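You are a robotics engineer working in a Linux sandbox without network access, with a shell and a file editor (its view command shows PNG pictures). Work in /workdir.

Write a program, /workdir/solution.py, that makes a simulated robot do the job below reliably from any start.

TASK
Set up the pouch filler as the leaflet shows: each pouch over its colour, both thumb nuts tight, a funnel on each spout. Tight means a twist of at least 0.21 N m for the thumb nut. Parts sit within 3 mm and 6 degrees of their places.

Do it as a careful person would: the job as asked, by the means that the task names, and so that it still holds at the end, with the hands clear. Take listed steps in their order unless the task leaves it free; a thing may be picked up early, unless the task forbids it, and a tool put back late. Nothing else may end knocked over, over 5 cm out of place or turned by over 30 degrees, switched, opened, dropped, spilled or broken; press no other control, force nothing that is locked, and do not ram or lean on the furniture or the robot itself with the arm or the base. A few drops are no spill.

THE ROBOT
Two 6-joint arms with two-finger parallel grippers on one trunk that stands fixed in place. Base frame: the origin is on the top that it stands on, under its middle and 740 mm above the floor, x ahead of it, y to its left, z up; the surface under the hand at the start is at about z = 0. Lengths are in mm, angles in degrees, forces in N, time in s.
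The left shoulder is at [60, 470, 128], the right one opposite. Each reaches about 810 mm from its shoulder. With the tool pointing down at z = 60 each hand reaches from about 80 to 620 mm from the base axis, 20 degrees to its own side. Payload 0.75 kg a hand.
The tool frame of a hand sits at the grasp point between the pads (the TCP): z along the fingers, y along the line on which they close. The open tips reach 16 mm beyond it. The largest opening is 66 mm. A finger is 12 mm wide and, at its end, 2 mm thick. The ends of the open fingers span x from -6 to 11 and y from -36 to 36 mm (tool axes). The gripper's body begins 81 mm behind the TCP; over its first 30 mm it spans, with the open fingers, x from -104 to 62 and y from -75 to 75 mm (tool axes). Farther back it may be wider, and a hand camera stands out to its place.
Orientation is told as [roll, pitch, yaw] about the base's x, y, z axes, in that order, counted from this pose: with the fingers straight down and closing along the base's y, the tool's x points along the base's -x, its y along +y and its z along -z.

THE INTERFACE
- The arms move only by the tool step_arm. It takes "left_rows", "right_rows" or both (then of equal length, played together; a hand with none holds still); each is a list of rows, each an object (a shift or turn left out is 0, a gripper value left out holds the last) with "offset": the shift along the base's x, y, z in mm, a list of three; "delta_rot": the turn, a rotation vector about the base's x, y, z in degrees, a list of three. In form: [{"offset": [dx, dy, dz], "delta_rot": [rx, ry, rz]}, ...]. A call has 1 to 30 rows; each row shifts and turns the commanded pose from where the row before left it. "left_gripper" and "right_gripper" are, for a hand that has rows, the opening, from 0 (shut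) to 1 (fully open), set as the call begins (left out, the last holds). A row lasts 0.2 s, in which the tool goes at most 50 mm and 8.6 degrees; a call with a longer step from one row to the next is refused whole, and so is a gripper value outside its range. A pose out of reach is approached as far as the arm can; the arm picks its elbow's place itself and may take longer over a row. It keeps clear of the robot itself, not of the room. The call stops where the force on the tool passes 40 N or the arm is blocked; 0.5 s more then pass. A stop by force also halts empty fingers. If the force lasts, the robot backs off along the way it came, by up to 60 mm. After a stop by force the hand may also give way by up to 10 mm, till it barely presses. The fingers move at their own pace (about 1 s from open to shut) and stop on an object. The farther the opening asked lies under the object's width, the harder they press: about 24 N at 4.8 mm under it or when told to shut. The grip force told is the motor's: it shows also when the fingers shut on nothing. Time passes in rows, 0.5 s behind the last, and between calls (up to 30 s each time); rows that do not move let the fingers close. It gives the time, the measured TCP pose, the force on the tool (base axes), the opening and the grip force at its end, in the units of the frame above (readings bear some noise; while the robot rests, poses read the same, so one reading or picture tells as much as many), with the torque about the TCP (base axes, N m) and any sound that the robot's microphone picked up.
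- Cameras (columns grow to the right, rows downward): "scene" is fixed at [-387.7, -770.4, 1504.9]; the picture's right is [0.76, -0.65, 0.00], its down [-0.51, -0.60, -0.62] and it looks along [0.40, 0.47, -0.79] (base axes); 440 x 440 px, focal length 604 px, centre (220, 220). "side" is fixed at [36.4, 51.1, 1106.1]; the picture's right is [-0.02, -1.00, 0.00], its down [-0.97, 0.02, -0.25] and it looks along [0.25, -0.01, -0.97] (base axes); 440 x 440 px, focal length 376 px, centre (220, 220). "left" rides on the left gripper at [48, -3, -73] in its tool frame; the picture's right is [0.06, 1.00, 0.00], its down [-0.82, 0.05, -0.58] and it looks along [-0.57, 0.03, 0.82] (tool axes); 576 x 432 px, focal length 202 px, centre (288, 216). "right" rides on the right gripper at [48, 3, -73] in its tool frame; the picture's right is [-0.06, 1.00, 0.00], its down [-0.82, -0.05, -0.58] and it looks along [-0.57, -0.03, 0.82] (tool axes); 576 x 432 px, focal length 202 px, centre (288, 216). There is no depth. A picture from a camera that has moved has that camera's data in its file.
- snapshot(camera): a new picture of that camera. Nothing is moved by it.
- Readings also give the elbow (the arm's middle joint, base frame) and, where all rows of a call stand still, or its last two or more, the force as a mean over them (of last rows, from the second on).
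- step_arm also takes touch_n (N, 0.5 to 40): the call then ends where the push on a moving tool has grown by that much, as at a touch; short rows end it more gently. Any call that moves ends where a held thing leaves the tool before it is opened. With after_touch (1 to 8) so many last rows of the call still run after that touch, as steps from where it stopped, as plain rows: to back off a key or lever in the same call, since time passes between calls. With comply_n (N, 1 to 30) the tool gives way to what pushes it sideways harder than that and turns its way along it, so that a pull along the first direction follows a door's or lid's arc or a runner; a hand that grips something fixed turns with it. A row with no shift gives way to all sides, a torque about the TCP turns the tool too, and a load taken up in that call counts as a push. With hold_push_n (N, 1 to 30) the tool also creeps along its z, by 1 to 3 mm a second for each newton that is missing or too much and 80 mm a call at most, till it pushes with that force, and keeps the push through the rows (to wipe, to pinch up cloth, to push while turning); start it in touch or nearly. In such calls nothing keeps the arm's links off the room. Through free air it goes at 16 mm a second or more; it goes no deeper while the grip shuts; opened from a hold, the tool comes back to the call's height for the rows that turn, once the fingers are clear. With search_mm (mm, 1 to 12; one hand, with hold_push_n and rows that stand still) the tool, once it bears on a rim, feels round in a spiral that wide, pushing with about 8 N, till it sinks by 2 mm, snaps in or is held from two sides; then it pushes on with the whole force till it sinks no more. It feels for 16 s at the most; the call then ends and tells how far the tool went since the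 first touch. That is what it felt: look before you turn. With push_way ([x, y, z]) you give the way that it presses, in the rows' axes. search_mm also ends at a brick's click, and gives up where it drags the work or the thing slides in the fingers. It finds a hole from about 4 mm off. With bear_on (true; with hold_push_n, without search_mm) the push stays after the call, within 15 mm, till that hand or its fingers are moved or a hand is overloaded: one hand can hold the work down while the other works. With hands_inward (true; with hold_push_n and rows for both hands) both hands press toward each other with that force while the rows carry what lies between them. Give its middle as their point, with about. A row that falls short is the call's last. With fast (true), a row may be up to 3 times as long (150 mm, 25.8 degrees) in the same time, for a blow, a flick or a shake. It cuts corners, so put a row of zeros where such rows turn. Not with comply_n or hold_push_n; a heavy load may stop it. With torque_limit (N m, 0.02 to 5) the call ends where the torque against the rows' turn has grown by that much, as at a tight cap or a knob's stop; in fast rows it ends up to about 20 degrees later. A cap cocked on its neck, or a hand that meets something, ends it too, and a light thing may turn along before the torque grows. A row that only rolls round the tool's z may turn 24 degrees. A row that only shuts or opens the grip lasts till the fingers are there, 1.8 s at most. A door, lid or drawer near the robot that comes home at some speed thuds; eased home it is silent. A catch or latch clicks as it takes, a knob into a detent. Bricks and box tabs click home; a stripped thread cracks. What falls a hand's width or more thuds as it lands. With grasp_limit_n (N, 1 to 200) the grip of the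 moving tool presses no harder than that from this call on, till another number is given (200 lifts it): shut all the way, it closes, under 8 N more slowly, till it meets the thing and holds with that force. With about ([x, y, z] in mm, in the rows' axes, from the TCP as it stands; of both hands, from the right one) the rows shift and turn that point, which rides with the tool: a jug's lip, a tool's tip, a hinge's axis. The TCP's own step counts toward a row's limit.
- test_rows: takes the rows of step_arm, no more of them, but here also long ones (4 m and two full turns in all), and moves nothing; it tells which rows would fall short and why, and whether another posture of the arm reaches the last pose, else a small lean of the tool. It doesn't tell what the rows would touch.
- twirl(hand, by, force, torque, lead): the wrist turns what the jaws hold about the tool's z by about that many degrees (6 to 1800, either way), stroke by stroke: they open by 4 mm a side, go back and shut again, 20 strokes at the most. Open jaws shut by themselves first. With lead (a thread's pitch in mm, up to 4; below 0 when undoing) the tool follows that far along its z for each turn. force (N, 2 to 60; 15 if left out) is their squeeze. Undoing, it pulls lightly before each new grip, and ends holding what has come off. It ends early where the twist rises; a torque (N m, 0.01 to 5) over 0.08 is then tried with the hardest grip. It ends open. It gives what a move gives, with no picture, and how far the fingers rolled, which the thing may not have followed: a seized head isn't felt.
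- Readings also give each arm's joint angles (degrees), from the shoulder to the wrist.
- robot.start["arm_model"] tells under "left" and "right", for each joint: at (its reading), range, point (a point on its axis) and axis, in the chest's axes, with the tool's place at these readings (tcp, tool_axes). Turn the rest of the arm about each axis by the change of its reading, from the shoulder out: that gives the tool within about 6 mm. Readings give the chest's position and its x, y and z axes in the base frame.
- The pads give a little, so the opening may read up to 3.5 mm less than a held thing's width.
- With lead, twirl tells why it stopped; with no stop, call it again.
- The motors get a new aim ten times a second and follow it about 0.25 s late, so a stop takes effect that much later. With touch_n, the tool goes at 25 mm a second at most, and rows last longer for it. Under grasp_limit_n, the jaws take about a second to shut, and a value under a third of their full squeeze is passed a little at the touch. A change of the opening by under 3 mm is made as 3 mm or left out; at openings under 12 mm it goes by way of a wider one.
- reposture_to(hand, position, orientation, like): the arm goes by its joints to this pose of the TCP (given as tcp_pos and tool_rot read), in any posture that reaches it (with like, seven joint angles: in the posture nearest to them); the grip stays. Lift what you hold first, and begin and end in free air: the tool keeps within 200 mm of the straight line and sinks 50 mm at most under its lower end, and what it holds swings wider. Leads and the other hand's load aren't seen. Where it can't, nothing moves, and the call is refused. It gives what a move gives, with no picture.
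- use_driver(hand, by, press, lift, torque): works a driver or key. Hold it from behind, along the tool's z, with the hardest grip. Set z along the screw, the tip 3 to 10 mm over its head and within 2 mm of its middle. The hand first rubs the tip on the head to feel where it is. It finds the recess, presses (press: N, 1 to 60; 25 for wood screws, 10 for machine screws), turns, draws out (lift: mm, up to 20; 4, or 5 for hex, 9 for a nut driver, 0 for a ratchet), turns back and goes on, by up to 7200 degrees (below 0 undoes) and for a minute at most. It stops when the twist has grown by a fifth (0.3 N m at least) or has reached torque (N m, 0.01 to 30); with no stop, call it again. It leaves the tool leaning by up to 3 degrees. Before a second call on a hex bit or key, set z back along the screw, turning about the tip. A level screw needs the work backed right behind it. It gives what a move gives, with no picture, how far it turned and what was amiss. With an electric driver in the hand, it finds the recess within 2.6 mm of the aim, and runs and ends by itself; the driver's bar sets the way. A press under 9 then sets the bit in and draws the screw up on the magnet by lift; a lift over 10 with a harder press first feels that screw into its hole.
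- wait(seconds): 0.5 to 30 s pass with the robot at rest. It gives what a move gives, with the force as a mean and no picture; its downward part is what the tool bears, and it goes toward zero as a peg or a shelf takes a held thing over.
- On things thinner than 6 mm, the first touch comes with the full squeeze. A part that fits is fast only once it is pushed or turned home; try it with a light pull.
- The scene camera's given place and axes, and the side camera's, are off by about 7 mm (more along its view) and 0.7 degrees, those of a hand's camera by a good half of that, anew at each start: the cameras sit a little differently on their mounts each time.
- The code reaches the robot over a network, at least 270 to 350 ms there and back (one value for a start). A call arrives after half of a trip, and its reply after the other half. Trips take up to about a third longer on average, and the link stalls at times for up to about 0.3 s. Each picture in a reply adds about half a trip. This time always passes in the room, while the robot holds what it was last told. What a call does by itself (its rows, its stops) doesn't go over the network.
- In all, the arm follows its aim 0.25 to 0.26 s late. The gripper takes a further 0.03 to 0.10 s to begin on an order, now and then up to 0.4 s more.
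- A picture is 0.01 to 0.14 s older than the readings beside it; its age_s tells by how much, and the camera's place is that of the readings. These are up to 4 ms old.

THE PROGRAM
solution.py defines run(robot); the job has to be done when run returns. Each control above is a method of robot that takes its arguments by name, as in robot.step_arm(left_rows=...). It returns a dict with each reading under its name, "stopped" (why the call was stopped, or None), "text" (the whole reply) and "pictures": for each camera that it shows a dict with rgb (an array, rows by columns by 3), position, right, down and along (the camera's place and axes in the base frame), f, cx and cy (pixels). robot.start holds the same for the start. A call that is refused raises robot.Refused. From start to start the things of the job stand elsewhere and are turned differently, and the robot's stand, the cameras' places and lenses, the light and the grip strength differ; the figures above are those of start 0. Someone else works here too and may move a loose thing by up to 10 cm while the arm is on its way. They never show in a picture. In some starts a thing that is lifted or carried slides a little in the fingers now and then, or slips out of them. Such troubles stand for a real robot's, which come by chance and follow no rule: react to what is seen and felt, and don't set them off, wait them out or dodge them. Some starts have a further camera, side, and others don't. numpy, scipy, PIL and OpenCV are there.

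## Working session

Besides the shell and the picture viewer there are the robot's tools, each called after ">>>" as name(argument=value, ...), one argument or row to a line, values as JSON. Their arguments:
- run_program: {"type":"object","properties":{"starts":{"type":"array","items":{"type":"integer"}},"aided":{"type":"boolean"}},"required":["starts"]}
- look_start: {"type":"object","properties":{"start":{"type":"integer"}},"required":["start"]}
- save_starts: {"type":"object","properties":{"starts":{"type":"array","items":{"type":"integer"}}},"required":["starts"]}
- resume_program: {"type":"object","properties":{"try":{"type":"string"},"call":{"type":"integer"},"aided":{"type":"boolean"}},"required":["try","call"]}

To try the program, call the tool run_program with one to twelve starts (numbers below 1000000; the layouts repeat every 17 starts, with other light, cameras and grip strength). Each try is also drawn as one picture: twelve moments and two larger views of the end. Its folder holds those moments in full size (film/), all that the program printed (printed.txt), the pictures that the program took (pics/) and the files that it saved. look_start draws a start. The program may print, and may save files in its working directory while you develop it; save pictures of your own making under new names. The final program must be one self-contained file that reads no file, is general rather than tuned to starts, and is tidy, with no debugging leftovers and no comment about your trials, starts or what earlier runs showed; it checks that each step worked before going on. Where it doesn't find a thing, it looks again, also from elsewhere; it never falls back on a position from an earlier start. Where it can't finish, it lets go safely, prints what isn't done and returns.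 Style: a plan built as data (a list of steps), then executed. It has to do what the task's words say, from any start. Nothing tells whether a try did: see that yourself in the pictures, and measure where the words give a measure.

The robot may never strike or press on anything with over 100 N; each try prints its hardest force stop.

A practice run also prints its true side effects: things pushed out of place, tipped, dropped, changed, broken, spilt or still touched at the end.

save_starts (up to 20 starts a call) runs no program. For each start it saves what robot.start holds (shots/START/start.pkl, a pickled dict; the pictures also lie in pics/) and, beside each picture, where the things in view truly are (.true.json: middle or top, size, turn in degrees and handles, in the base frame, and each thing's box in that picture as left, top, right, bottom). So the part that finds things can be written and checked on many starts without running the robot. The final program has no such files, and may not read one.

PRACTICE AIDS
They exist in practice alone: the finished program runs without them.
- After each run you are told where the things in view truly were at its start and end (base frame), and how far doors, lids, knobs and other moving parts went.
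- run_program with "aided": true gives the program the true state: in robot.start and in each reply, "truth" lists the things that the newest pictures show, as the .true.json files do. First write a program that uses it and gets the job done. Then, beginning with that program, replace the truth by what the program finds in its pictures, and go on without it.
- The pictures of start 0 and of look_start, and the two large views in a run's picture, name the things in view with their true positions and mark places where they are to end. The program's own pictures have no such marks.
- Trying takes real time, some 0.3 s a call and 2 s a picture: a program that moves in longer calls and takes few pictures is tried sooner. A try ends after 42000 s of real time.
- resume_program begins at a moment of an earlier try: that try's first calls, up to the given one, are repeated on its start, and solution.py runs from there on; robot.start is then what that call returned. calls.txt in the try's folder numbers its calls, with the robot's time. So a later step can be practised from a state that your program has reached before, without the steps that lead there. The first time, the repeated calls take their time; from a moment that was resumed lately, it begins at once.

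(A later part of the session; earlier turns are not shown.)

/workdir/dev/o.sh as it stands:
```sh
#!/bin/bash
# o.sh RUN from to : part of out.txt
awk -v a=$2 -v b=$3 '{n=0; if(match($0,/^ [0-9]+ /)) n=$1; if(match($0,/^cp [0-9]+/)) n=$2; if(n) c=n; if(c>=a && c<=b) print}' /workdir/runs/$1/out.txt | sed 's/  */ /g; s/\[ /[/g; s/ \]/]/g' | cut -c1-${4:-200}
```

>>> run_program(
  starts=[43,44,45,46,47,48,49,50,51,54,53],
  aided=true,
)

```text
start 43: the program ran to its end; ended at 1389 s after 762 calls; force stops 0; side effects: none; picture: runs/021_start43/film.png
truly, at the start (base frame, mm): filling stand middle [357.0, 128.0, 71.0], turned -88.0 degrees; pouch rack middle [291.0, 465.0, 20.0], turned -88.0 degrees; blue bridge middle [205.0, 44.0, 5.0], turned -101.0 degrees; empty kale pouch middle [210.0, -212.0, 60.0], turned 10.0 degrees; small funnel middle [576.0, 389.0, 28.0], turned -97.0 degrees; empty kale pouch middle [469.0, -230.0, 60.0], turned -170.0 degrees; small funnel middle [556.0, 520.0, 28.0], turned 27.0 degrees; empty carrot pouch middle [335.0, -237.0, 60.0], turned -121.0 degrees; small funnel middle [108.0, 281.0, 28.0], turned -17.0 degrees; empty carrot pouch middle [454.0, -146.0, 60.0], turned 30.0 degrees; small funnel middle [410.0, 561.0, 28.0], turned -16.0 degrees; thumb nut middle [479.0, -7.0, 10.0], turned 152.0 degrees; thumb nut middle [566.0, -140.0, 10.0], turned -80.0 degrees; pusher middle [398.0, -355.0, 39.0], turned -90.0 degrees; auger middle [288.0, -360.0, 49.0], turned -90.0 degrees; beaker middle [488.0, -365.0, 50.0], turned -90.0 degrees
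truly, at the end (base frame, mm): filling stand middle [357.0, 128.0, 71.0], turned -88.0 degrees; pouch rack middle [446.0, 303.0, 66.0], turned -115.0 degrees; blue bridge middle [205.0, 44.0, 5.0], turned -101.0 degrees; empty kale pouch middle [210.0, -212.0, 60.0], turned 10.0 degrees; small funnel middle [317.0, 360.0, 28.0], turned -24.0 degrees; empty kale pouch middle [469.0, -230.0, 60.0], turned -170.0 degrees; small funnel middle [556.0, 520.0, 28.0], turned 27.0 degrees; empty carrot pouch middle [335.0, -237.0, 60.0], turned -121.0 degrees; small funnel middle [108.0, 281.0, 28.0], turned -17.0 degrees; empty carrot pouch middle [454.0, -146.0, 60.0], turned 30.0 degrees; small funnel middle [410.0, 561.0, 28.0], turned -16.0 degrees; thumb nut middle [221.0, 297.0, 10.0], turned -117.0 degrees; thumb nut middle [566.0, -140.0, 10.0], turned -80.0 degrees; auger middle [288.0, -360.0, 49.0], turned -90.0 degrees; pusher middle [398.0, -355.0, 39.0], turned -90.0 degrees; wiper cage middle [283.0, -475.0, 36.0], turned -90.0 degrees
71: rack at +0: the fingers did not get around the nut
179: rack at +0: INJECTED drop of rack at [351. 273. 230.]
368: rack at +0: INJECTED drop of funnel at [310. 364.   1.]
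457: rack at +0: INJECTED drop of funnel at [310. 364.   1.]
762: Not done: seating the rack at +0
762: VERDICT r200.0y-27t90 b210.5y-13 p295.7y8 f193.0 p293.8y8 f386.2 p280.9y57 f281.9 p211.0y28 f371.9 n184.7 n268.5 cpu 103

start 44: the program ran to its end; ended at 2113 s after 1098 calls; force stops 0; side effects: none; picture: runs/021_start44/film.png
truly, at the start (base frame, mm): filling stand middle [345.0, 6.0, 71.0], turned -90.0 degrees; pouch rack middle [192.0, 301.0, 20.0], turned -6.0 degrees; blue bridge middle [240.0, -5.0, 5.0], turned -90.0 degrees; empty kale pouch middle [136.0, 5.0, 60.0], turned 172.0 degrees; small funnel middle [100.0, 78.0, 28.0], turned 14.0 degrees; empty kale pouch middle [404.0, -359.0, 60.0], turned -29.0 degrees; small funnel middle [558.0, 347.0, 28.0], turned -160.0 degrees; empty carrot pouch middle [213.0, -360.0, 60.0], turned -122.0 degrees; small funnel middle [381.0, 262.0, 33.0], turned -90.0 degrees; empty carrot pouch middle [264.0, -248.0, 60.0], turned -134.0 degrees; small funnel middle [333.0, 454.0, 28.0], turned -44.0 degrees; thumb nut middle [463.0, -164.0, 10.0], turned -43.0 degrees; thumb nut middle [465.0, -74.0, 10.0], turned -97.0 degrees; pusher middle [398.0, -455.0, 39.0], turned -90.0 degrees; beaker middle [488.0, -465.0, 50.0], turned -90.0 degrees; strainer middle [423.0, -575.0, 43.0], turned -90.0 degrees
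truly, at the end (base frame, mm): filling stand middle [345.0, 6.0, 71.0], turned -90.0 degrees; pouch rack middle [345.0, 6.0, 28.0], turned -90.0 degrees; blue bridge middle [345.0, 5.0, 124.0], turned 90.0 degrees; empty kale pouch middle [345.0, 92.0, 72.0], turned -1.0 degrees; small funnel middle [344.0, -80.0, 148.0], turned -36.0 degrees; empty kale pouch middle [346.0, 34.0, 72.0], turned 0.0 degrees; small funnel middle [345.0, 34.0, 148.0], turned 8.0 degrees; empty carrot pouch middle [344.0, -79.0, 72.0], turned 178.0 degrees; small funnel middle [345.0, 91.0, 148.0], turned -137.0 degrees; empty carrot pouch middle [345.0, -22.0, 72.0], turned 180.0 degrees; small funnel middle [345.0, -23.0, 148.0], turned 8.0 degrees; thumb nut middle [346.0, 156.0, 139.0], turned -115.0 degrees; thumb nut middle [345.0, -144.0, 139.0], turned 167.0 degrees; auger middle [288.0, -460.0, 49.0], turned -90.0 degrees; pusher middle [398.0, -455.0, 39.0], turned -90.0 degrees; beaker middle [488.0, -465.0, 50.0], turned -90.0 degrees
144: rack at +0: INJECTED drop of nut at [ 472. -116.   32.]
330: kale at +28: INJECTED drop of kale at [346.  32.  32.]
442: kale at +28: INJECTED drop of kale at [344.  36.  12.]
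1098: VERDICT r0.0 b1.0 p0.5 f1.1 p1.1 f0.5 p1.1y-2 f0.5 p0.5 f0.5 n1.0 n0.0 cpu 98

start 45: the program ran to its end; ended at 2203 s after 1171 calls; force stops 0; side effects: none; picture: runs/021_start45/film.png
truly, at the start (base frame, mm): filling stand middle [378.0, -10.0, 71.0], turned -86.0 degrees; pouch rack middle [203.0, 280.0, 20.0], turned -13.0 degrees; blue bridge middle [240.0, -12.0, 5.0], turned -91.0 degrees; empty kale pouch middle [128.0, -131.0, 60.0], turned 117.0 degrees; small funnel middle [326.0, 458.0, 28.0], turned 52.0 degrees; empty kale pouch middle [334.0, -261.0, 60.0], turned 8.0 degrees; small funnel middle [630.0, 289.0, 28.0], turned 50.0 degrees; empty carrot pouch middle [114.0, -345.0, 60.0], turned -179.0 degrees; small funnel middle [406.0, 253.0, 33.0], turned -90.0 degrees; empty carrot pouch middle [444.0, -294.0, 60.0], turned -156.0 degrees; small funnel middle [418.0, 430.0, 28.0], turned -121.0 degrees; thumb nut middle [495.0, 143.0, 10.0], turned -144.0 degrees; thumb nut middle [137.0, 74.0, 10.0], turned -57.0 degrees; funnel holder middle [448.0, 295.0, 7.0], turned -90.0 degrees; pusher middle [398.0, -455.0, 39.0], turned -90.0 degrees; auger middle [288.0, -460.0, 49.0], turned -90.0 degrees
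truly, at the end (base frame, mm): filling stand middle [375.0, -10.0, 71.0], turned -85.0 degrees; pouch rack middle [376.0, -10.0, 28.0], turned -85.0 degrees; blue bridge middle [375.0, -10.0, 124.0], turned -85.0 degrees; empty kale pouch middle [368.0, 75.0, 72.0], turned -177.0 degrees; small funnel middle [373.0, 18.0, 148.0], turned 117.0 degrees; empty kale pouch middle [373.0, 18.0, 72.0], turned -177.0 degrees; small funnel middle [378.0, -39.0, 148.0], turned 45.0 degrees; empty carrot pouch middle [383.0, -95.0, 72.0], turned 6.0 degrees; small funnel middle [368.0, 74.0, 148.0], turned -12.0 degrees; empty carrot pouch middle [379.0, -39.0, 72.0], turned -173.0 degrees; small funnel middle [382.0, -95.0, 148.0], turned -44.0 degrees; thumb nut middle [389.0, -159.0, 139.0], turned -97.0 degrees; thumb nut middle [362.0, 140.0, 139.0], turned 153.0 degrees; auger middle [288.0, -460.0, 49.0], turned -90.0 degrees; pusher middle [398.0, -455.0, 39.0], turned -90.0 degrees; beaker middle [488.0, -465.0, 50.0], turned -90.0 degrees
381: nut at +150: INJECTED drop of nut at [367. 138. 138.]
479: nut at +150: INJECTED drop of nut at [368. 138. 145.]
733: nut at -150: the nut is no longer where it was seen
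1171: VERDICT r1.0 b0.0 p0.5y-2 f0.6 p0.6y-2 f0.8 p0.6 f1.3 p1.6y2 f0.5 n1.0 n0.6 cpu 85

start 46: the program ran to its end; ended at 2366 s after 1210 calls; force stops 2, the hardest at 43 N; side effects: ju cup0 was pushed out of place; picture: runs/021_start46/film.png
truly, at the start (base frame, mm): filling stand middle [357.0, -5.0, 71.0], turned -90.0 degrees; pouch rack middle [184.0, 280.0, 20.0], turned -10.0 degrees; blue bridge middle [192.0, -18.0, 5.0], turned -85.0 degrees; empty kale pouch middle [262.0, -359.0, 60.0], turned 47.0 degrees; small funnel middle [481.0, 397.0, 28.0], turned 35.0 degrees; empty kale pouch middle [403.0, -329.0, 60.0], turned 7.0 degrees; small funnel middle [647.0, 284.0, 28.0], turned 158.0 degrees; empty carrot pouch middle [257.0, -261.0, 60.0], turned 12.0 degrees; small funnel middle [397.0, 244.0, 33.0], turned -92.0 degrees; empty carrot pouch middle [453.0, -237.0, 60.0], turned -140.0 degrees; small funnel middle [562.0, 289.0, 28.0], turned -24.0 degrees; thumb nut middle [480.0, 145.0, 10.0], turned -162.0 degrees; thumb nut middle [481.0, 6.0, 10.0], turned 54.0 degrees; funnel holder middle [440.0, 285.0, 7.0], turned -92.0 degrees; leaflet middle [648.0, -13.0, 133.0], turned -90.0 degrees; auger middle [288.0, -460.0, 49.0], turned -90.0 degrees
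truly, at the end (base frame, mm): filling stand middle [357.0, -5.0, 71.0], turned -90.0 degrees; pouch rack middle [359.0, -5.0, 28.0], turned -90.0 degrees; blue bridge middle [192.0, -18.0, 5.0], turned -85.0 degrees; empty kale pouch middle [358.0, 22.0, 72.0], turned -176.0 degrees; small funnel middle [481.0, 397.0, 28.0], turned 35.0 degrees; empty kale pouch middle [360.0, 81.0, 72.0], turned -179.0 degrees; small funnel middle [647.0, 284.0, 28.0], turned 158.0 degrees; empty carrot pouch middle [358.0, -33.0, 72.0], turned 2.0 degrees; small funnel middle [397.0, 244.0, 33.0], turned -92.0 degrees; empty carrot pouch middle [520.0, -238.0, 18.0], turned -90.0 degrees; small funnel middle [562.0, 289.0, 28.0], turned -24.0 degrees; thumb nut middle [480.0, 145.0, 10.0], turned -162.0 degrees; thumb nut middle [235.0, -60.0, 10.0], turned -179.0 degrees; auger middle [288.0, -460.0, 49.0], turned -90.0 degrees; pusher middle [372.0, -472.0, 39.0], turned -93.0 degrees; beaker middle [484.0, -506.0, 50.0], turned -58.0 degrees
73: rack at +0: stopped in row 15 (left hand): the held thing left the tool
211: kale at +86: INJECTED drop of kale at [ 265. -260.  179.]
418: kale at +28: no loose kale was found
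482: kale at +28: no loose kale was found
587: kale at +28: stopped in row 6 (right hand): the force on the tool passed its limit at 42 N (the readings are from after the stop)
647: kale at +28: stopped in row 4 (right hand): the force on the tool passed its limit at 43 N (the readings are from after the stop)
819: carrot at -86: no way to take the carrot was found
874: carrot at -86: no way to take the carrot was found
929: carrot at -86: no way to take the carrot was found
984: carrot at -86: no way to take the carrot was found
1039: carrot at -86: no way to take the carrot was found
1094: carrot at -86: no way to take the carrot was found
1149: carrot at -86: no way to take the carrot was found
1210: Not done: seating the carrot at -86
1210: VERDICT r2.0 b203.9y5 p1.8y4 f360.5 p3.0 f374.0 p1.1y2 f203.9 p226.4y-90t91 f316.1 n178.2 n201.4t180 cpu 244

start 47: the program ran to its end; ended at 2161 s after 1174 calls; force stops 0; side effects: none; picture: runs/021_start47/film.png
truly, at the start (base frame, mm): filling stand middle [351.0, -16.0, 71.0], turned -92.0 degrees; pouch rack middle [193.0, 275.0, 20.0], turned 175.0 degrees; blue bridge middle [227.0, 26.0, 5.0], turned -94.0 degrees; empty kale pouch middle [476.0, -137.0, 60.0], turned 124.0 degrees; small funnel middle [410.0, 368.0, 33.0], turned -84.0 degrees; empty kale pouch middle [439.0, -308.0, 60.0], turned -7.0 degrees; small funnel middle [564.0, 441.0, 20.0], turned 132.0 degrees; empty carrot pouch middle [167.0, -246.0, 60.0], turned 40.0 degrees; small funnel middle [305.0, 393.0, 28.0], turned 19.0 degrees; empty carrot pouch middle [364.0, -228.0, 60.0], turned 2.0 degrees; small funnel middle [597.0, 265.0, 28.0], turned -77.0 degrees; thumb nut middle [502.0, 16.0, 10.0],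 turned -90.0 degrees; thumb nut middle [482.0, 82.0, 10.0], turned 74.0 degrees; funnel holder middle [457.0, 331.0, 7.0], turned -84.0 degrees; auger middle [288.0, -460.0, 49.0], turned -90.0 degrees; pusher middle [398.0, -455.0, 39.0], turned -90.0 degrees
truly, at the end (base frame, mm): filling stand middle [351.0, -16.0, 71.0], turned -92.0 degrees; pouch rack middle [351.0, -17.0, 28.0], turned -92.0 degrees; blue bridge middle [351.0, -17.0, 124.0], turned -92.0 degrees; empty kale pouch middle [352.0, 12.0, 72.0], turned 179.0 degrees; small funnel middle [347.0, -103.0, 148.0], turned 126.0 degrees; empty kale pouch middle [354.0, 68.0, 72.0], turned -1.0 degrees; small funnel middle [354.0, 69.0, 148.0], turned 11.0 degrees; empty carrot pouch middle [347.0, -102.0, 72.0], turned -178.0 degrees; small funnel middle [349.0, -45.0, 148.0], turned -111.0 degrees; empty carrot pouch middle [350.0, -45.0, 72.0], turned -1.0 degrees; small funnel middle [352.0, 11.0, 148.0], turned -108.0 degrees; thumb nut middle [346.0, -166.0, 139.0], turned -26.0 degrees; thumb nut middle [357.0, 134.0, 139.0], turned -104.0 degrees; auger middle [288.0, -460.0, 49.0], turned -90.0 degrees; pusher middle [398.0, -455.0, 39.0], turned -90.0 degrees; beaker middle [488.0, -465.0, 50.0], turned -90.0 degrees
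145: rack at +0: INJECTED drop of nut at [ 249. -277.    1.]
555: nut at +150: INJECTED drop of nut at [358. 135. 145.]
557: nut at +150: stopped in row 2 (left hand): the held thing left the tool
779: nut at -150: INJECTED drop of nut at [ 246. -272.   39.]
1174: VERDICT r1.0 b1.0 p0.5 f1.9 p1.4 f0.4 p1.2y4 f1.1 p0.5 f1.5 n0.3 n0.8 cpu 95

start 48: the program ran to its end; ended at 2338 s after 1257 calls; force stops 0; side effects: none; picture: runs/021_start48/film.png
truly, at the start (base frame, mm): filling stand middle [347.0, 10.0, 71.0], turned -90.0 degrees; pouch rack middle [159.0, 313.0, 20.0], turned 24.0 degrees; blue bridge middle [240.0, -5.0, 5.0], turned -90.0 degrees; empty kale pouch middle [326.0, -242.0, 60.0], turned -62.0 degrees; small funnel middle [576.0, 293.0, 28.0], turned 114.0 degrees; empty kale pouch middle [481.0, -207.0, 60.0], turned -59.0 degrees; small funnel middle [494.0, 117.0, 28.0], turned 143.0 degrees; empty carrot pouch middle [176.0, -258.0, 60.0], turned 31.0 degrees; small funnel middle [491.0, -51.0, 28.0], turned -56.0 degrees; empty carrot pouch middle [110.0, -123.0, 60.0], turned 120.0 degrees; small funnel middle [439.0, 456.0, 28.0], turned -17.0 degrees; thumb nut middle [470.0, 42.0, 10.0], turned -81.0 degrees; thumb nut middle [402.0, -204.0, 10.0], turned -169.0 degrees; pusher middle [398.0, -455.0, 39.0], turned -90.0 degrees; auger middle [288.0, -460.0, 49.0], turned -90.0 degrees; leaflet middle [651.0, 8.0, 133.0], turned -89.0 degrees
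truly, at the end (base frame, mm): filling stand middle [347.0, 9.0, 71.0], turned -90.0 degrees; pouch rack middle [347.0, 9.0, 28.0], turned -90.0 degrees; blue bridge middle [347.0, 9.0, 124.0], turned -90.0 degrees; empty kale pouch middle [347.0, 96.0, 72.0], turned 1.0 degrees; small funnel middle [649.0, 244.0, 20.0], turned 106.0 degrees; empty kale pouch middle [346.0, 38.0, 72.0], turned 1.0 degrees; small funnel middle [347.0, -21.0, 148.0], turned 149.0 degrees; empty carrot pouch middle [349.0, -76.0, 72.0], turned -180.0 degrees; small funnel middle [348.0, -77.0, 148.0], turned 16.0 degrees; empty carrot pouch middle [347.0, -20.0, 72.0], turned -177.0 degrees; small funnel middle [347.0, 37.0, 148.0], turned 142.0 degrees; thumb nut middle [346.0, 159.0, 139.0], turned -103.0 degrees; thumb nut middle [348.0, -141.0, 139.0], turned 35.0 degrees; auger middle [288.0, -460.0, 49.0], turned -90.0 degrees; pusher middle [398.0, -455.0, 39.0], turned -90.0 degrees; beaker middle [488.0, -465.0, 50.0], turned -90.0 degrees
378: nut at +150: INJECTED drop of nut at [352. 163. 177.]
858: funnel at +86: INJECTED drop of funnel at [584. 300.  61.]
923: funnel at +86: no way to take the funnel was found
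976: funnel at +86: no way to take the funnel was found
1031: funnel at +86: no way to take the funnel was found
1086: funnel at +86: no way to take the funnel was found
1141: funnel at +86: no way to take the funnel was found
1196: funnel at +86: no way to take the funnel was found
1257: Not done: seating the funnel at +86
1257: VERDICT r0.0 b0.0 p1.5 f360.5t72 p1.1 f1.5 p2.1 f1.1 p0.5y3 f0.5 n1.0 n1.0 cpu 96

start 49: the program ran to its end; ended at 2096 s after 1120 calls; force stops 0; side effects: none; picture: runs/021_start49/film.png
truly, at the start (base frame, mm): filling stand middle [364.0, -11.0, 71.0], turned -88.0 degrees; pouch rack middle [285.0, 334.0, 20.0], turned -88.0 degrees; blue bridge middle [241.0, 20.0, 5.0], turned -90.0 degrees; empty kale pouch middle [108.0, -47.0, 60.0], turned -18.0 degrees; small funnel middle [158.0, 269.0, 28.0], turned 18.0 degrees; empty kale pouch middle [467.0, -352.0, 60.0], turned -130.0 degrees; small funnel middle [393.0, 418.0, 28.0], turned -99.0 degrees; empty carrot pouch middle [219.0, -314.0, 60.0], turned -98.0 degrees; small funnel middle [395.0, 188.0, 24.0], turned 33.0 degrees; empty carrot pouch middle [319.0, -267.0, 60.0], turned -162.0 degrees; small funnel middle [597.0, 280.0, 28.0], turned 128.0 degrees; thumb nut middle [490.0, -193.0, 10.0], turned 71.0 degrees; thumb nut middle [483.0, -84.0, 10.0], turned -51.0 degrees; funnel holder middle [448.0, 295.0, 7.0], turned -90.0 degrees; leaflet middle [645.0, -11.0, 133.0], turned -90.0 degrees; auger middle [288.0, -460.0, 49.0], turned -90.0 degrees
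truly, at the end (base frame, mm): filling stand middle [364.0, -11.0, 71.0], turned -88.0 degrees; pouch rack middle [365.0, -11.0, 28.0], turned -88.0 degrees; blue bridge middle [365.0, -11.0, 124.0], turned -88.0 degrees; empty kale pouch middle [364.0, 18.0, 72.0], turned 0.0 degrees; small funnel middle [369.0, -97.0, 148.0], turned 138.0 degrees; empty kale pouch middle [361.0, 75.0, 72.0], turned 1.0 degrees; small funnel middle [367.0, -40.0, 148.0], turned -121.0 degrees; empty carrot pouch middle [369.0, -97.0, 72.0], turned 4.0 degrees; small funnel middle [362.0, 74.0, 148.0], turned 61.0 degrees; empty carrot pouch middle [366.0, -40.0, 72.0], turned -176.0 degrees; small funnel middle [364.0, 17.0, 148.0], turned 105.0 degrees; thumb nut middle [359.0, 139.0, 139.0], turned 67.0 degrees; thumb nut middle [371.0, -160.0, 139.0], turned 21.0 degrees; auger middle [288.0, -460.0, 49.0], turned -90.0 degrees; pusher middle [398.0, -455.0, 39.0], turned -90.0 degrees; beaker middle [488.0, -465.0, 50.0], turned -90.0 degrees
77: rack at +0: INJECTED drop of bridge at [119.  76.  12.]
188: rack at +0: INJECTED drop of nut at [215.  75.  12.]
319: rack at +0: INJECTED drop of rack at [367.  -5.  54.]
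1120: VERDICT r1.0 b1.0 p1.1y-2 f2.1 p0.6 f2.1 p2.1y2 f1.1 p1.1y2 f1.1 n0.3 n2.0 cpu 117

start 50: the program ran to its end; ended at 3082 s after 1555 calls; force stops 0; side effects: none; picture: runs/021_start50/film.png
truly, at the start (base frame, mm): filling stand middle [348.0, 9.0, 71.0], turned -88.0 degrees; pouch rack middle [105.0, 263.0, 20.0], turned -11.0 degrees; blue bridge middle [219.0, 4.0, 5.0], turned -84.0 degrees; empty kale pouch middle [63.0, -149.0, 60.0], turned -17.0 degrees; small funnel middle [282.0, 407.0, 28.0], turned 91.0 degrees; empty kale pouch middle [487.0, -304.0, 60.0], turned -118.0 degrees; small funnel middle [473.0, 482.0, 28.0], turned -130.0 degrees; empty carrot pouch middle [232.0, -287.0, 60.0], turned 31.0 degrees; small funnel middle [406.0, 253.0, 33.0], turned -90.0 degrees; empty carrot pouch middle [393.0, -279.0, 60.0], turned -84.0 degrees; small funnel middle [574.0, 334.0, 28.0], turned 40.0 degrees; thumb nut middle [348.0, 216.0, 10.0], turned 3.0 degrees; thumb nut middle [488.0, -57.0, 10.0], turned 101.0 degrees; funnel holder middle [448.0, 295.0, 7.0], turned -90.0 degrees; leaflet middle [638.0, 24.0, 133.0], turned -88.0 degrees; pusher middle [398.0, -455.0, 39.0], turned -90.0 degrees
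truly, at the end (base frame, mm): filling stand middle [348.0, 9.0, 71.0], turned -88.0 degrees; pouch rack middle [348.0, 9.0, 28.0], turned -89.0 degrees; blue bridge middle [349.0, 8.0, 124.0], turned -88.0 degrees; empty kale pouch middle [346.0, 95.0, 72.0], turned 4.0 degrees; small funnel middle [351.0, -77.0, 148.0], turned -43.0 degrees; empty kale pouch middle [347.0, 37.0, 72.0], turned 4.0 degrees; small funnel middle [350.0, -20.0, 148.0], turned 17.0 degrees; empty carrot pouch middle [350.0, -19.0, 72.0], turned 177.0 degrees; small funnel middle [348.0, 36.0, 148.0], turned -131.0 degrees; empty carrot pouch middle [351.0, -77.0, 72.0], turned 179.0 degrees; small funnel middle [346.0, 94.0, 148.0], turned -129.0 degrees; thumb nut middle [344.0, 159.0, 139.0], turned -100.0 degrees; thumb nut middle [353.0, -141.0, 139.0], turned 171.0 degrees; auger middle [288.0, -460.0, 49.0], turned -90.0 degrees; pusher middle [398.0, -455.0, 39.0], turned -90.0 degrees; beaker middle [488.0, -465.0, 50.0], turned -90.0 degrees
160: rack at +0: the rack is no longer where it was seen
224: rack at +0: the rack is no longer where it was seen
288: rack at +0: the rack is no longer where it was seen
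363: rack at +0: stopped in row 12 (left hand): the held thing left the tool
619: carrot at -86: INJECTED drop of carrot at [354. -74.  91.]
739: carrot at -86: the fingers missed the carrot
828: carrot at -86: the carrot did not stay where it was set down
969: bridge at +0: INJECTED drop of bridge at [350.  13. 163.]
1068: nut at +150: INJECTED drop of nut at [347. 158. 175.]
1555: VERDICT r0.0 b1.4 p1.1y2 f0.6 p0.5y2 f1.1 p1.1y-5 f1.8 p0.6y-3 f1.1 n1.2 n0.3 cpu 197

start 51: the program ran to its end; ended at 1953 s after 1017 calls; force stops 0; side effects: none; picture: runs/021_start51/film.png
truly, at the start (base frame, mm): filling stand middle [368.0, 49.0, 71.0], turned -89.0 degrees; pouch rack middle [294.0, 376.0, 20.0], turned -96.0 degrees; blue bridge middle [245.0, 27.0, 5.0], turned -89.0 degrees; empty kale pouch middle [123.0, 65.0, 60.0], turned 15.0 degrees; small funnel middle [459.0, 458.0, 28.0], turned 87.0 degrees; empty kale pouch middle [454.0, -312.0, 60.0], turned -89.0 degrees; small funnel middle [671.0, 289.0, 28.0], turned -48.0 degrees; empty carrot pouch middle [150.0, -306.0, 60.0], turned 144.0 degrees; small funnel middle [146.0, 266.0, 28.0], turned -176.0 degrees; empty carrot pouch middle [335.0, -225.0, 60.0], turned -176.0 degrees; small funnel middle [618.0, 440.0, 28.0], turned -162.0 degrees; thumb nut middle [171.0, 170.0, 10.0], turned -46.0 degrees; thumb nut middle [477.0, 207.0, 10.0], turned 76.0 degrees; leaflet middle [611.0, 10.0, 133.0], turned -90.0 degrees; funnel holder middle [448.0, 345.0, 7.0], turned -90.0 degrees; pusher middle [398.0, -405.0, 39.0], turned -90.0 degrees
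truly, at the end (base frame, mm): filling stand middle [367.0, 49.0, 71.0], turned -88.0 degrees; pouch rack middle [368.0, 49.0, 28.0], turned -88.0 degrees; blue bridge middle [367.0, 49.0, 124.0], turned 92.0 degrees; empty kale pouch middle [365.0, 134.0, 72.0], turned -176.0 degrees; small funnel middle [366.0, 77.0, 148.0], turned 102.0 degrees; empty kale pouch middle [367.0, 77.0, 72.0], turned 4.0 degrees; small funnel middle [365.0, 135.0, 148.0], turned -75.0 degrees; empty carrot pouch middle [370.0, -36.0, 72.0], turned -178.0 degrees; small funnel middle [370.0, -37.0, 148.0], turned -94.0 degrees; empty carrot pouch middle [368.0, 21.0, 72.0], turned -177.0 degrees; small funnel middle [368.0, 20.0, 148.0], turned 176.0 degrees; thumb nut middle [364.0, 199.0, 139.0], turned 23.0 degrees; thumb nut middle [372.0, -101.0, 139.0], turned -9.0 degrees; auger middle [288.0, -410.0, 49.0], turned -90.0 degrees; pusher middle [398.0, -405.0, 39.0], turned -90.0 degrees; wiper cage middle [283.0, -525.0, 36.0], turned -90.0 degrees
192: kale at +86: INJECTED drop of kale at [360. 132.  39.]
463: bridge at +0: INJECTED drop of bridge at [363.  48. 149.]
1017: VERDICT r1.0 b0.0 p1.1y2 f0.5 p1.1y2 f1.1 p0.4 f0.6 p0.5 f0.5 n2.2 n0.3 cpu 112

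start 54: the program ran to its end; ended at 2027 s after 1016 calls; force stops 0; side effects: none; picture: runs/021_start54/film.png
truly, at the start (base frame, mm): filling stand middle [353.0, -15.0, 71.0], turned -90.0 degrees; pouch rack middle [232.0, 346.0, 20.0], turned 60.0 degrees; blue bridge middle [242.0, -5.0, 5.0], turned -90.0 degrees; empty kale pouch middle [149.0, -266.0, 60.0], turned -13.0 degrees; small funnel middle [380.0, 435.0, 28.0], turned 95.0 degrees; empty kale pouch middle [452.0, -287.0, 60.0], turned 97.0 degrees; small funnel middle [524.0, 395.0, 28.0], turned -95.0 degrees; empty carrot pouch middle [297.0, -310.0, 60.0], turned -97.0 degrees; small funnel middle [388.0, 220.0, 33.0], turned -92.0 degrees; empty carrot pouch middle [464.0, -94.0, 60.0], turned -93.0 degrees; small funnel middle [474.0, 123.0, 28.0], turned -65.0 degrees; thumb nut middle [499.0, 50.0, 10.0], turned 49.0 degrees; thumb nut middle [141.0, -85.0, 10.0], turned 157.0 degrees; funnel holder middle [431.0, 260.0, 7.0], turned -92.0 degrees; auger middle [288.0, -460.0, 49.0], turned -90.0 degrees; pusher middle [398.0, -455.0, 39.0], turned -90.0 degrees
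truly, at the end (base frame, mm): filling stand middle [353.0, -15.0, 71.0], turned -90.0 degrees; pouch rack middle [354.0, -15.0, 28.0], turned -90.0 degrees; blue bridge middle [354.0, -14.0, 124.0], turned -90.0 degrees; empty kale pouch middle [354.0, 13.0, 72.0], turned -1.0 degrees; small funnel middle [354.0, -42.0, 148.0], turned 158.0 degrees; empty kale pouch middle [354.0, 71.0, 72.0], turned -179.0 degrees; small funnel middle [354.0, -100.0, 148.0], turned 108.0 degrees; empty carrot pouch middle [354.0, -43.0, 72.0], turned -179.0 degrees; small funnel middle [354.0, 71.0, 148.0], turned -131.0 degrees; empty carrot pouch middle [354.0, -100.0, 72.0], turned 177.0 degrees; small funnel middle [355.0, 15.0, 148.0], turned -31.0 degrees; thumb nut middle [354.0, 135.0, 139.0], turned 124.0 degrees; thumb nut middle [353.0, -165.0, 139.0], turned 145.0 degrees; auger middle [288.0, -460.0, 49.0], turned -90.0 degrees; pusher middle [398.0, -455.0, 39.0], turned -90.0 degrees; beaker middle [488.0, -465.0, 50.0], turned -90.0 degrees
60: rack at +0: the bridge is no longer where it was seen
197: rack at +0: INJECTED drop of rack at [354.  -9.  21.]
1016: VERDICT r1.0 b1.4 p1.1 f1.8 p1.1 f1.1 p1.1 f1.1 p1.1y-3 f2.5 n1.0 n0.0 cpu 84

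start 53: the program ran to its end; ended at 2243 s after 1180 calls; force stops 0; side effects: none; picture: runs/021_start53/film.png
truly, at the start (base frame, mm): filling stand middle [369.0, -7.0, 71.0], turned -88.0 degrees; pouch rack middle [283.0, 312.0, 20.0], turned -84.0 degrees; blue bridge middle [256.0, -23.0, 5.0], turned -92.0 degrees; empty kale pouch middle [122.0, -85.0, 60.0], turned 122.0 degrees; small funnel middle [168.0, 194.0, 28.0], turned -93.0 degrees; empty kale pouch middle [236.0, -330.0, 60.0], turned -133.0 degrees; small funnel middle [419.0, 426.0, 28.0], turned -38.0 degrees; empty carrot pouch middle [412.0, -323.0, 60.0], turned 55.0 degrees; small funnel middle [377.0, 198.0, 21.0], turned 155.0 degrees; empty carrot pouch middle [453.0, -232.0, 60.0], turned -175.0 degrees; small funnel middle [493.0, 155.0, 28.0], turned 53.0 degrees; thumb nut middle [108.0, 16.0, 10.0], turned -15.0 degrees; thumb nut middle [486.0, -20.0, 10.0], turned 127.0 degrees; funnel holder middle [461.0, 293.0, 7.0], turned -94.0 degrees; leaflet middle [642.0, -5.0, 133.0], turned -90.0 degrees; pusher middle [398.0, -455.0, 39.0], turned -90.0 degrees
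truly, at the end (base frame, mm): filling stand middle [369.0, -7.0, 71.0], turned -88.0 degrees; pouch rack middle [370.0, -7.0, 28.0], turned -88.0 degrees; blue bridge middle [369.0, -8.0, 124.0], turned -88.0 degrees; empty kale pouch middle [367.0, 78.0, 72.0], turned -179.0 degrees; small funnel middle [372.0, -93.0, 148.0], turned -121.0 degrees; empty kale pouch middle [369.0, 21.0, 72.0], turned 3.0 degrees; small funnel middle [368.0, 20.0, 148.0], turned -83.0 degrees; empty carrot pouch middle [371.0, -36.0, 72.0], turned 3.0 degrees; small funnel middle [367.0, 77.0, 148.0], turned -139.0 degrees; empty carrot pouch middle [372.0, -94.0, 72.0], turned -175.0 degrees; small funnel middle [370.0, -37.0, 148.0], turned 97.0 degrees; thumb nut middle [374.0, -157.0, 139.0], turned 34.0 degrees; thumb nut middle [365.0, 143.0, 139.0], turned 170.0 degrees; auger middle [288.0, -460.0, 49.0], turned -90.0 degrees; pusher middle [398.0, -455.0, 39.0], turned -90.0 degrees; beaker middle [488.0, -465.0, 50.0], turned -90.0 degrees
114: rack at +0: INJECTED drop of nut at [215. -20.   8.]
286: kale at +28: INJECTED drop of kale at [363.  17.  57.]
464: carrot at -86: INJECTED drop of carrot at [367. -94.  85.]
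602: bridge at +0: the stand is no longer where it was seen
1180: VERDICT r1.0 b1.0 p1.1 f0.6 p1.1 f1.5 p1.1 f1.8 p1.6y3 f1.5 n0.3 n1.2 cpu 111
```

```bash
cd /workdir/dev; ./o.sh 021_start43 53 762 170 | grep -v "^ survey\|follow" | sed 's/slip.*//' | cut -c1-260 | head -75
```

```text
cp 53 RELAY nut left 3.3 [478. -1.] [503. 172.] lean 20>20 tilt 0>0
 59 approach nut s0.77/28 e[1.5 1.4 0.3] y0.0 t0.0/0 
 62 approach nut s0.87/29 e[1.5 1.5 0.5] y0.0 t0.0/0 
 65 approach nut s0.87/30 e[1.3 1.8 0.6] y0.0 t0.0/0 
Trouble in seating the rack at +0 mm along the stand: the fingers did not get around the nut
scene bri[203 46] sta[354 132] rac[283 469] hol[441 401] kal[211 -210] kal[471 -224] car[455 -141] car[337 -233] nut[478 -1] nut[568 -133] fun[569 397] fun[103 282] fun[4
cp 126 RELAY nut left 3.3 [478. -1.] [503. 172.] lean 20>20 tilt 0>0
 132 approach nut s0.75/28 e[1.8 1.5 0.4] y0.0 t0.0/0 
 135 approach nut s0.84/29 e[1.4 1.7 0.6] y0.0 t0.0/0 
 138 approach nut s0.87/30 e[1.5 1.8 0.8] y0.0 t0.0/0 
 gripped 27.7 [-0.3 0.6 -2.] 33.2
 145 pick nut s0.94/16 e[1.4 2.6 1.7] y0.0 t0.9/1 
 148 put_down nut s0.94/16 e[-1.3 2.5 1.3] y0.0 t0.5/0 
 158 put_down nut s0.87/29 e[-1.7 3.2 -0.2] y0.0 t0.0/0 
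cp 159 STEP rack left 1.1 [287. 469.] [358. 133.] lean 0>0 tilt 0>0
 164 approach rack s0.99/91 e[-5.6 -1. -0.1] y1.1 t0.0/0 
 166 approach rack s0.96/74 e[-5.8 -0.9 0.] y1.1 t0.0/0 
 168 approach rack s0.97/59 e[-5.8 -0.9 -0.2] y1.1 t0.0/0 
 gripped 16.5 [0.6 -0.3 -0.] 33.3
 175 pick rack s0.93/29 e[-4.8 -1. -1.2] y1.0 t0.4/0 
Trouble in seating the rack at +0 mm along the stand: INJECTED drop of rack at [351. 273. 230.]
scene bri[203 46] sta[354 132] hol[441 401] kal[211 -210] kal[471 -224] car[455 -141] car[337 -233] nut[504 170] nut[568 -133] fun[569 396] fun[103 282] fun[401 566] fun[
cp 249 RELAY nut left 0.1 [504. 170.] [472. 108.] lean 0>0 tilt 0>0
 254 approach nut s0.81/26 e[-0.8 3.3 0.2] y0.0 t0.0/0 
 257 approach nut s0.73/27 e[-0.6 3.2 0.2] y0.0 t0.0/0 
 260 approach nut s0.76/28 e[-0.7 3.6 0.3] y0.0 t0.0/0 
 gripped 27.6 [0.6 -0.2 -0.1] 32.8
 268 pick nut s0.88/16 e[-0.9 2.5 1.3] y0.0 t0.5/0 
 270 put_down nut s0.82/16 e[1.7 1.4 0.5] y0.0 t0.3/1 
 280 put_down nut s0.72/27 e[0.7 1.7 -0.2] y0.0 t0.0/0 
cp 281 RELAY nut left 2.0 [473. 106.] [216. 300.] lean 0>0 tilt 0>0
 284 approach nut s0.96/26 e[-0.2 1.3 -0.1] y0.0 t0.0/0 
 286 approach nut s0.86/27 e[-0.7 1.9 0.1] y0.0 t0.0/0 
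 289 approach nut s0.83/28 e[-0.8 2. 0.2] y0.0 t0.0/0 
 gripped 27.6 [0.3 -0.5 0.4] 33.5
 296 pick nut s0.88/16 e[-0.4 2.7 2.4] y0.0 t0.2/0 
 299 put_down nut s0.94/16 e[-2. -2.1 0.7] y0.0 t0.8/0 
 309 put_down nut s0.73/27 e[-2.3 -1.6 -0.3] y0.0 t0.0/0 
cp 310 RELAY funnel left 1.0 [566. 399.] [313. 368.] lean 0>0 tilt 0>0
 316 approach funnel s0.80/49 e[-4. 2.5 1.4] y0.0 t0.0/0 
 319 approach funnel s0.89/51 e[-3.8 2.5 1.4] y0.0 t0.0/0 
 322 approach funnel s0.96/52 e[-3.7 2.2 1.6] y0.0 t0.0/0 
 gripped 51.1 [-0.2 1.7 -1.4] 33.1
 330 pick funnel s0.88/48 e[-2.7 2.9 0.7] y0.0 t0.6/0 
 334 put_down funnel s0.98/46 e[-4.5 0.4 0.6] y0.0 t0.9/1 
 344 put_down funnel s0.98/51 e[-3.6 -0.3 -0.] y0.0 t0.0/0 
cp 345 RELAY funnel left 0.3 [311. 362.] [311. 363.] lean 10>10 tilt 0>0
 349 approach funnel s0.93/51 e[-3.7 -0.1 0.2] y0.0 t0.0/0 
 351 approach funnel s0.91/45 e[-3.7 -0.1 0.1] y0.0 t0.0/0 
 354 approach funnel s0.98/44 e[-3.7 -0.3 -0.1] y0.0 t0.0/0 
 gripped 49.8 [-0.6 0.2 -0.4] 33.1
 361 pick funnel s0.97/35 e[-3.6 0.3 0.1] y0.0 t0.2/0 
 363 put_down funnel s0.97/34 e[-3.6 -0.6 -0.] y0.0 t0.4/0 
Trouble in seating the rack at +0 mm along the stand: INJECTED drop of funnel at [310. 364. 1.]
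 373 put_down funnel s0.97/35 e[-3.3 -0.3 0.8] y0.0 t0.3/1 
 383 put_down funnel s0.93/44 e[-3.8 -0.8 0.1] y0.0 t0.0/0 
scene bri[203 46] sta[354 132] hol[441 400] kal[211 -210] kal[471 -224] car[455 -141] car[337 -233] nut[215 300] nut[567 -133] fun[311 366] fun[102 282] fun[400 566] fun[
cp 433 RELAY funnel left 0.3 [311. 364.] [311. 363.] lean 10>10 tilt 0>0
 437 approach funnel s0.91/51 e[-3.8 -1. -0.1] y0.0 t0.0/0 
 440 approach funnel s0.94/45 e[-4. -1. -0.1] y0.0 t0.0/0 
 443 approach funnel s0.94/45 e[-4.2 -1. -0.3] y0.0 t0.0/0 
 gripped 50.7 [-0.8 0.8 -2.1] 32.9
 450 pick funnel s0.95/37 e[-3.4 -0.5 -1.1] y0.0 t0.2/0 
 452 put_down funnel s0.97/37 e[-2.9 -0. 0.2] y0.0 t0.2/0 
Trouble in seating the rack at +0 mm along the stand: INJECTED drop of funnel at [310. 364. 1.]
 462 put_down funnel s0.95/37 e[-3.3 -0.4 0.1] y0.0 t0.5/1 
 472 put_down funnel s0.94/44 e[-4. -1. -0.2] y0.0 t0.0/0 
scene bri[203 46] sta[354 133] hol[441 401] kal[211 -210] kal[471 -224] car[455 -141] car[337 -233] nut[215 300] nut[567 -133] fun[311 364] fun[103 282] fun[401 566] fun[
cp 522 RELAY funnel left 0.3 [310. 362.] [314. 364.] lean 10>10 tilt 0>0
 527 approach funnel s0.93/51 e[-3.8 -0.9 0.1] y0.0 t0.0/0 
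 530 approach funnel s0.93/45 e[-3.9 -0.7 0.2] y0.0 t0.0/0 
 533 approach funnel s0.95/45 e[-4. -0.8 -0.1] y0.0 t0.0/0 
 gripped 51.1 [-0.5 -0.8 -1.4] 32.8
 541 pick funnel s0.90/39 e[-2.6 0.5 -0.4] y0.0 t0.4/1 
 544 put_down funnel s0.73/42 e[-3.9 -0.7 -0.8] y0.0 t0.7/1 
```

```bash
cd /workdir/dev; ./o.sh 021_start46 53 830 250 | grep -v "^ survey\|follow\|approach\|seat stand\|seat rack" | sed 's/slip.*//' | head -60
```

```text
cp 53 RELAY nut left 2.7 [483. 11.] [121. -115.] lean 25>25 tilt 0>0
 gripped 27.8 [0.7 -0.1 -1.6] 29.3
 71 pick nut s0.94/16 e[-1.8 1.4 0.8] y0.0 t0.8/1 
Trouble in seating the rack at +0 mm along the stand: stopped in row 15 (left hand): the held thing left the tool; the commanded pose is now the measured one
scene bri[195 -14] sta[361 -1] rac[186 284] hol[442 290] kal[267 -356] kal[408 -325] car[262 -258] car[458 -232] nut[482 150] fun[399 249] fun[483 401] fun[565 294] fun[650 289] nut[239 -56]T176 gauge [4.5 4.2]
cp 148 STEP rack left 1.2 [187. 285.] [363. -1.] lean 10>10 tilt 0>0
 gripped 16.6 [-0.2 -0.7 -0.2] 29.1
 165 pick rack s0.11/8 e[-1.3 -2.9 -0.2] y0.1 t0.3/0 
 over [0.1 0.4 11.8] z4 [0.2 -0.3 5.6] press [-0.5 -1.2 0.1] end [-0.5 -1.2 0.1 -0. -0.4 -0.1]
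 188 measure stand s0.93/14 e[0. 0. -0.8] y0.2 t0.0/0 rack s0.88/31 e[-2.1 -0.2 -0.] y0.3 t0.4/0 
 result [0. -0.2 -0.1 -0.2 -0.3 0.]
cp 189 STEP kale right 1.3 [263. -352.] [361. 80.] lean 40>40 tilt 0>0
 gripped 11.2 [0.5 -0.2 -0.3] 9.3
 207 pick kale s0.22/83 e[0.9 -2.5 1.5] y0.7 t0.6/1 
Trouble in seating the kale at +86 mm along the stand: INJECTED drop of kale at [265. -260. 179.]
scene bri[195 -14] sta[362 -1] hol[443 289] car[261 -258] nut[483 150] fun[400 249] fun[483 401] fun[565 294] fun[650 290] nut[239 -56]T177 kal[444 -394]T98 car[525 -234]T90 gauge [4.5 4.2]
cp 295 RELAY kale right 4.0 [440. -442.] [83. -196.] lean 12>12 tilt 98>98
 gripped 11.7 [2.3 0.9 1.5] 8.7
 317 pick kale s0.25/49 e[3.7 -1.3 1.8] y-2.0 t97.8/99 
 322 put_down kale s0.23/48 e[-1.9 -1.2 0.3] y-2.1 t97.7/98 
 332 put_down kale s0.96/64 e[1.2 -0.9 0.6] y0.7 t97.4/99 
cp 333 STEP kale right 3.5 [76. -192.] [361. 76.] lean 37>60 tilt 97>0
 gripped 11.2 [-1.1 -1.5 -0.9] 9.3
 352 pick kale s0.30/68 e[-2.6 -3.7 1.3] y-3.0 t99.1/99 
 over [-0.1 0.1 39.2] z4 [0.3 -0.3 5.7] end [-0.1 -0.1 1.5 0. 0.1 -0.]
 375 measure stand s0.06/16 e[0. 0. -0.8] y0.3 t0.0/0 kale s0.93/43 e[-1.1 0.6 -0.6] y0.1 t0.0/0 
 result [1.3 0.1 0.4 -0. 0. 6.8]
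cp 376 STEP kale left 0.1 [362. 83.] [361. 83.] lean 10>10 tilt 0>0
 gripped 10.9 [0.8 1.1 0.8] 9.2
 396 pick kale s0.07/59 e[-2.1 2.2 -1.] y0.8 t0.1/0 
 over [-0.5 0.7 42.7] z4 [0.7 -0.3 3.7] end [-0.3 0.3 2.3 -0.1 -0.1 -0.3]
 417 measure rack s0.95/47 e[-2. 0. 0.1] y0.3 t0.0/0 kale s0.90/35 e[-2.2 0.5 -1.3] y0.3 t0.0/0 
 result [1.2 1. -0.3 -0. -0. 1.]
cp 418 Trouble in seating the kale at +28 mm along the stand: no loose kale was found
scene bri[195 -14] sta[361 -1] hol[443 290] car[262 -258] nut[483 150] fun[400 249] fun[483 401] fun[565 294] fun[651 289] nut[239 -56]T177 car[525 -234]T90 gauge [4.5 4.4]
cp 482 Trouble in seating the kale at +28 mm along the stand: no loose kale was found
scene bri[195 -14] sta[362 -1] hol[443 290] car[262 -258] nut[483 150] fun[400 249] fun[483 401] fun[565 294] fun[650 289] nut[239 -56]T177 car[525 -234]T91 kal[396 -274]T98 gauge [4.5 4.1]
cp 547 RELAY kale right 3.6 [356. -273.] [445. -379.] lean 12>12 tilt 98>98
 gripped 11.4 [-0.1 -1.5 -1.3] 7.2
 562 pick kale s0.53/19 e[-2.6 0. 3.2] y0.7 t98.6/99 
 566 put_down kale s0.19/19 e[1.4 -2.6 2.3] y1.0 t97.9/98 
 576 put_down kale s0.92/45 e[0.2 -1. 4.5] y-0.2 t95.7/99 
cp 577 STEP kale right 4.8 [455. -391.] [361. 19.] lean 36>60 tilt 96>0
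Trouble in seating the kale at +28 mm along the stand: stopped in row 6 (right hand): the force on the tool passed its limit at 42 N (the readings are from after the stop); the commanded pose is now the measured one
scene bri[195 -14] sta[362 -1] hol[443 290] car[262 -258] nut[483 150] fun[400 249] fun[483 401] fun[565 294] fun[650 289] nut[239 -56]T177 car[525 -234]T90 kal[416 -349]T97 gauge [4.5 4.1]
cp 642 RELAY kale right 3.1 [452. -387.] [384. -317.] lean 48>50 tilt 98>0
Trouble in seating the kale at +28 mm along the stand: stopped in row 4 (right hand): the force on the tool passed its limit at 43 N (the readings are from after the stop); the commanded pose is now the measured one
scene bri[195 -14] sta[362 -1] hol[443 289] car[262 -257] nut[483 150] fun[400 249] fun[483 401] fun[565 294] fun[650 289] nut[239 -56]T177 car[525 -234]T90 kal[416 -349]T98 gauge [4.7 4.3]
cp 703 RELAY kale right 3.5 [451. -386.] [385. -285.] lean 38>60 tilt 98>0
 gripped 11.7 [-1. 0.2 -1.2] 8.0
 721 pick kale s0.49/18 e[-0.2 1. 0.9] y1.5 t99.3/99 
 725 put_down kale s0.54/18 e[1. -0.3 1.] y0.1 t0.5/1 
 735 put_down kale s0.75/37 e[-0.7 1. -1.4] y4.1 t0.0/0 
cp 736 STEP kale right 0.4 [374. -273.] [361. 27.] lean 20>20 tilt 0>0
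 gripped 10.9 [0.5 -0.5 -1.1] 9.8
 753 pick kale s0.22/77 e[1.3 -1.5 -0.6] y0.6 t0.3/0 
 over [0.8 0.3 42.1] z4 [-0.5 0.1 4.4] end [0.1 0.4 2.8 0.3 -0.1 0.]
 775 measure rack s0.89/34 e[-2. 0. 0.1] y0.3 t0.0/0 kale s0.94/32 e[-2.1 0.8 -0.7] y-0.4 t0.0/0 
 result [-1. -0.7 0.3 -0. 0. 3.3]
cp 776 STEP carrot right 0.1 [261. -256.] [362. -28.] lean 10>10 tilt 0>0
```

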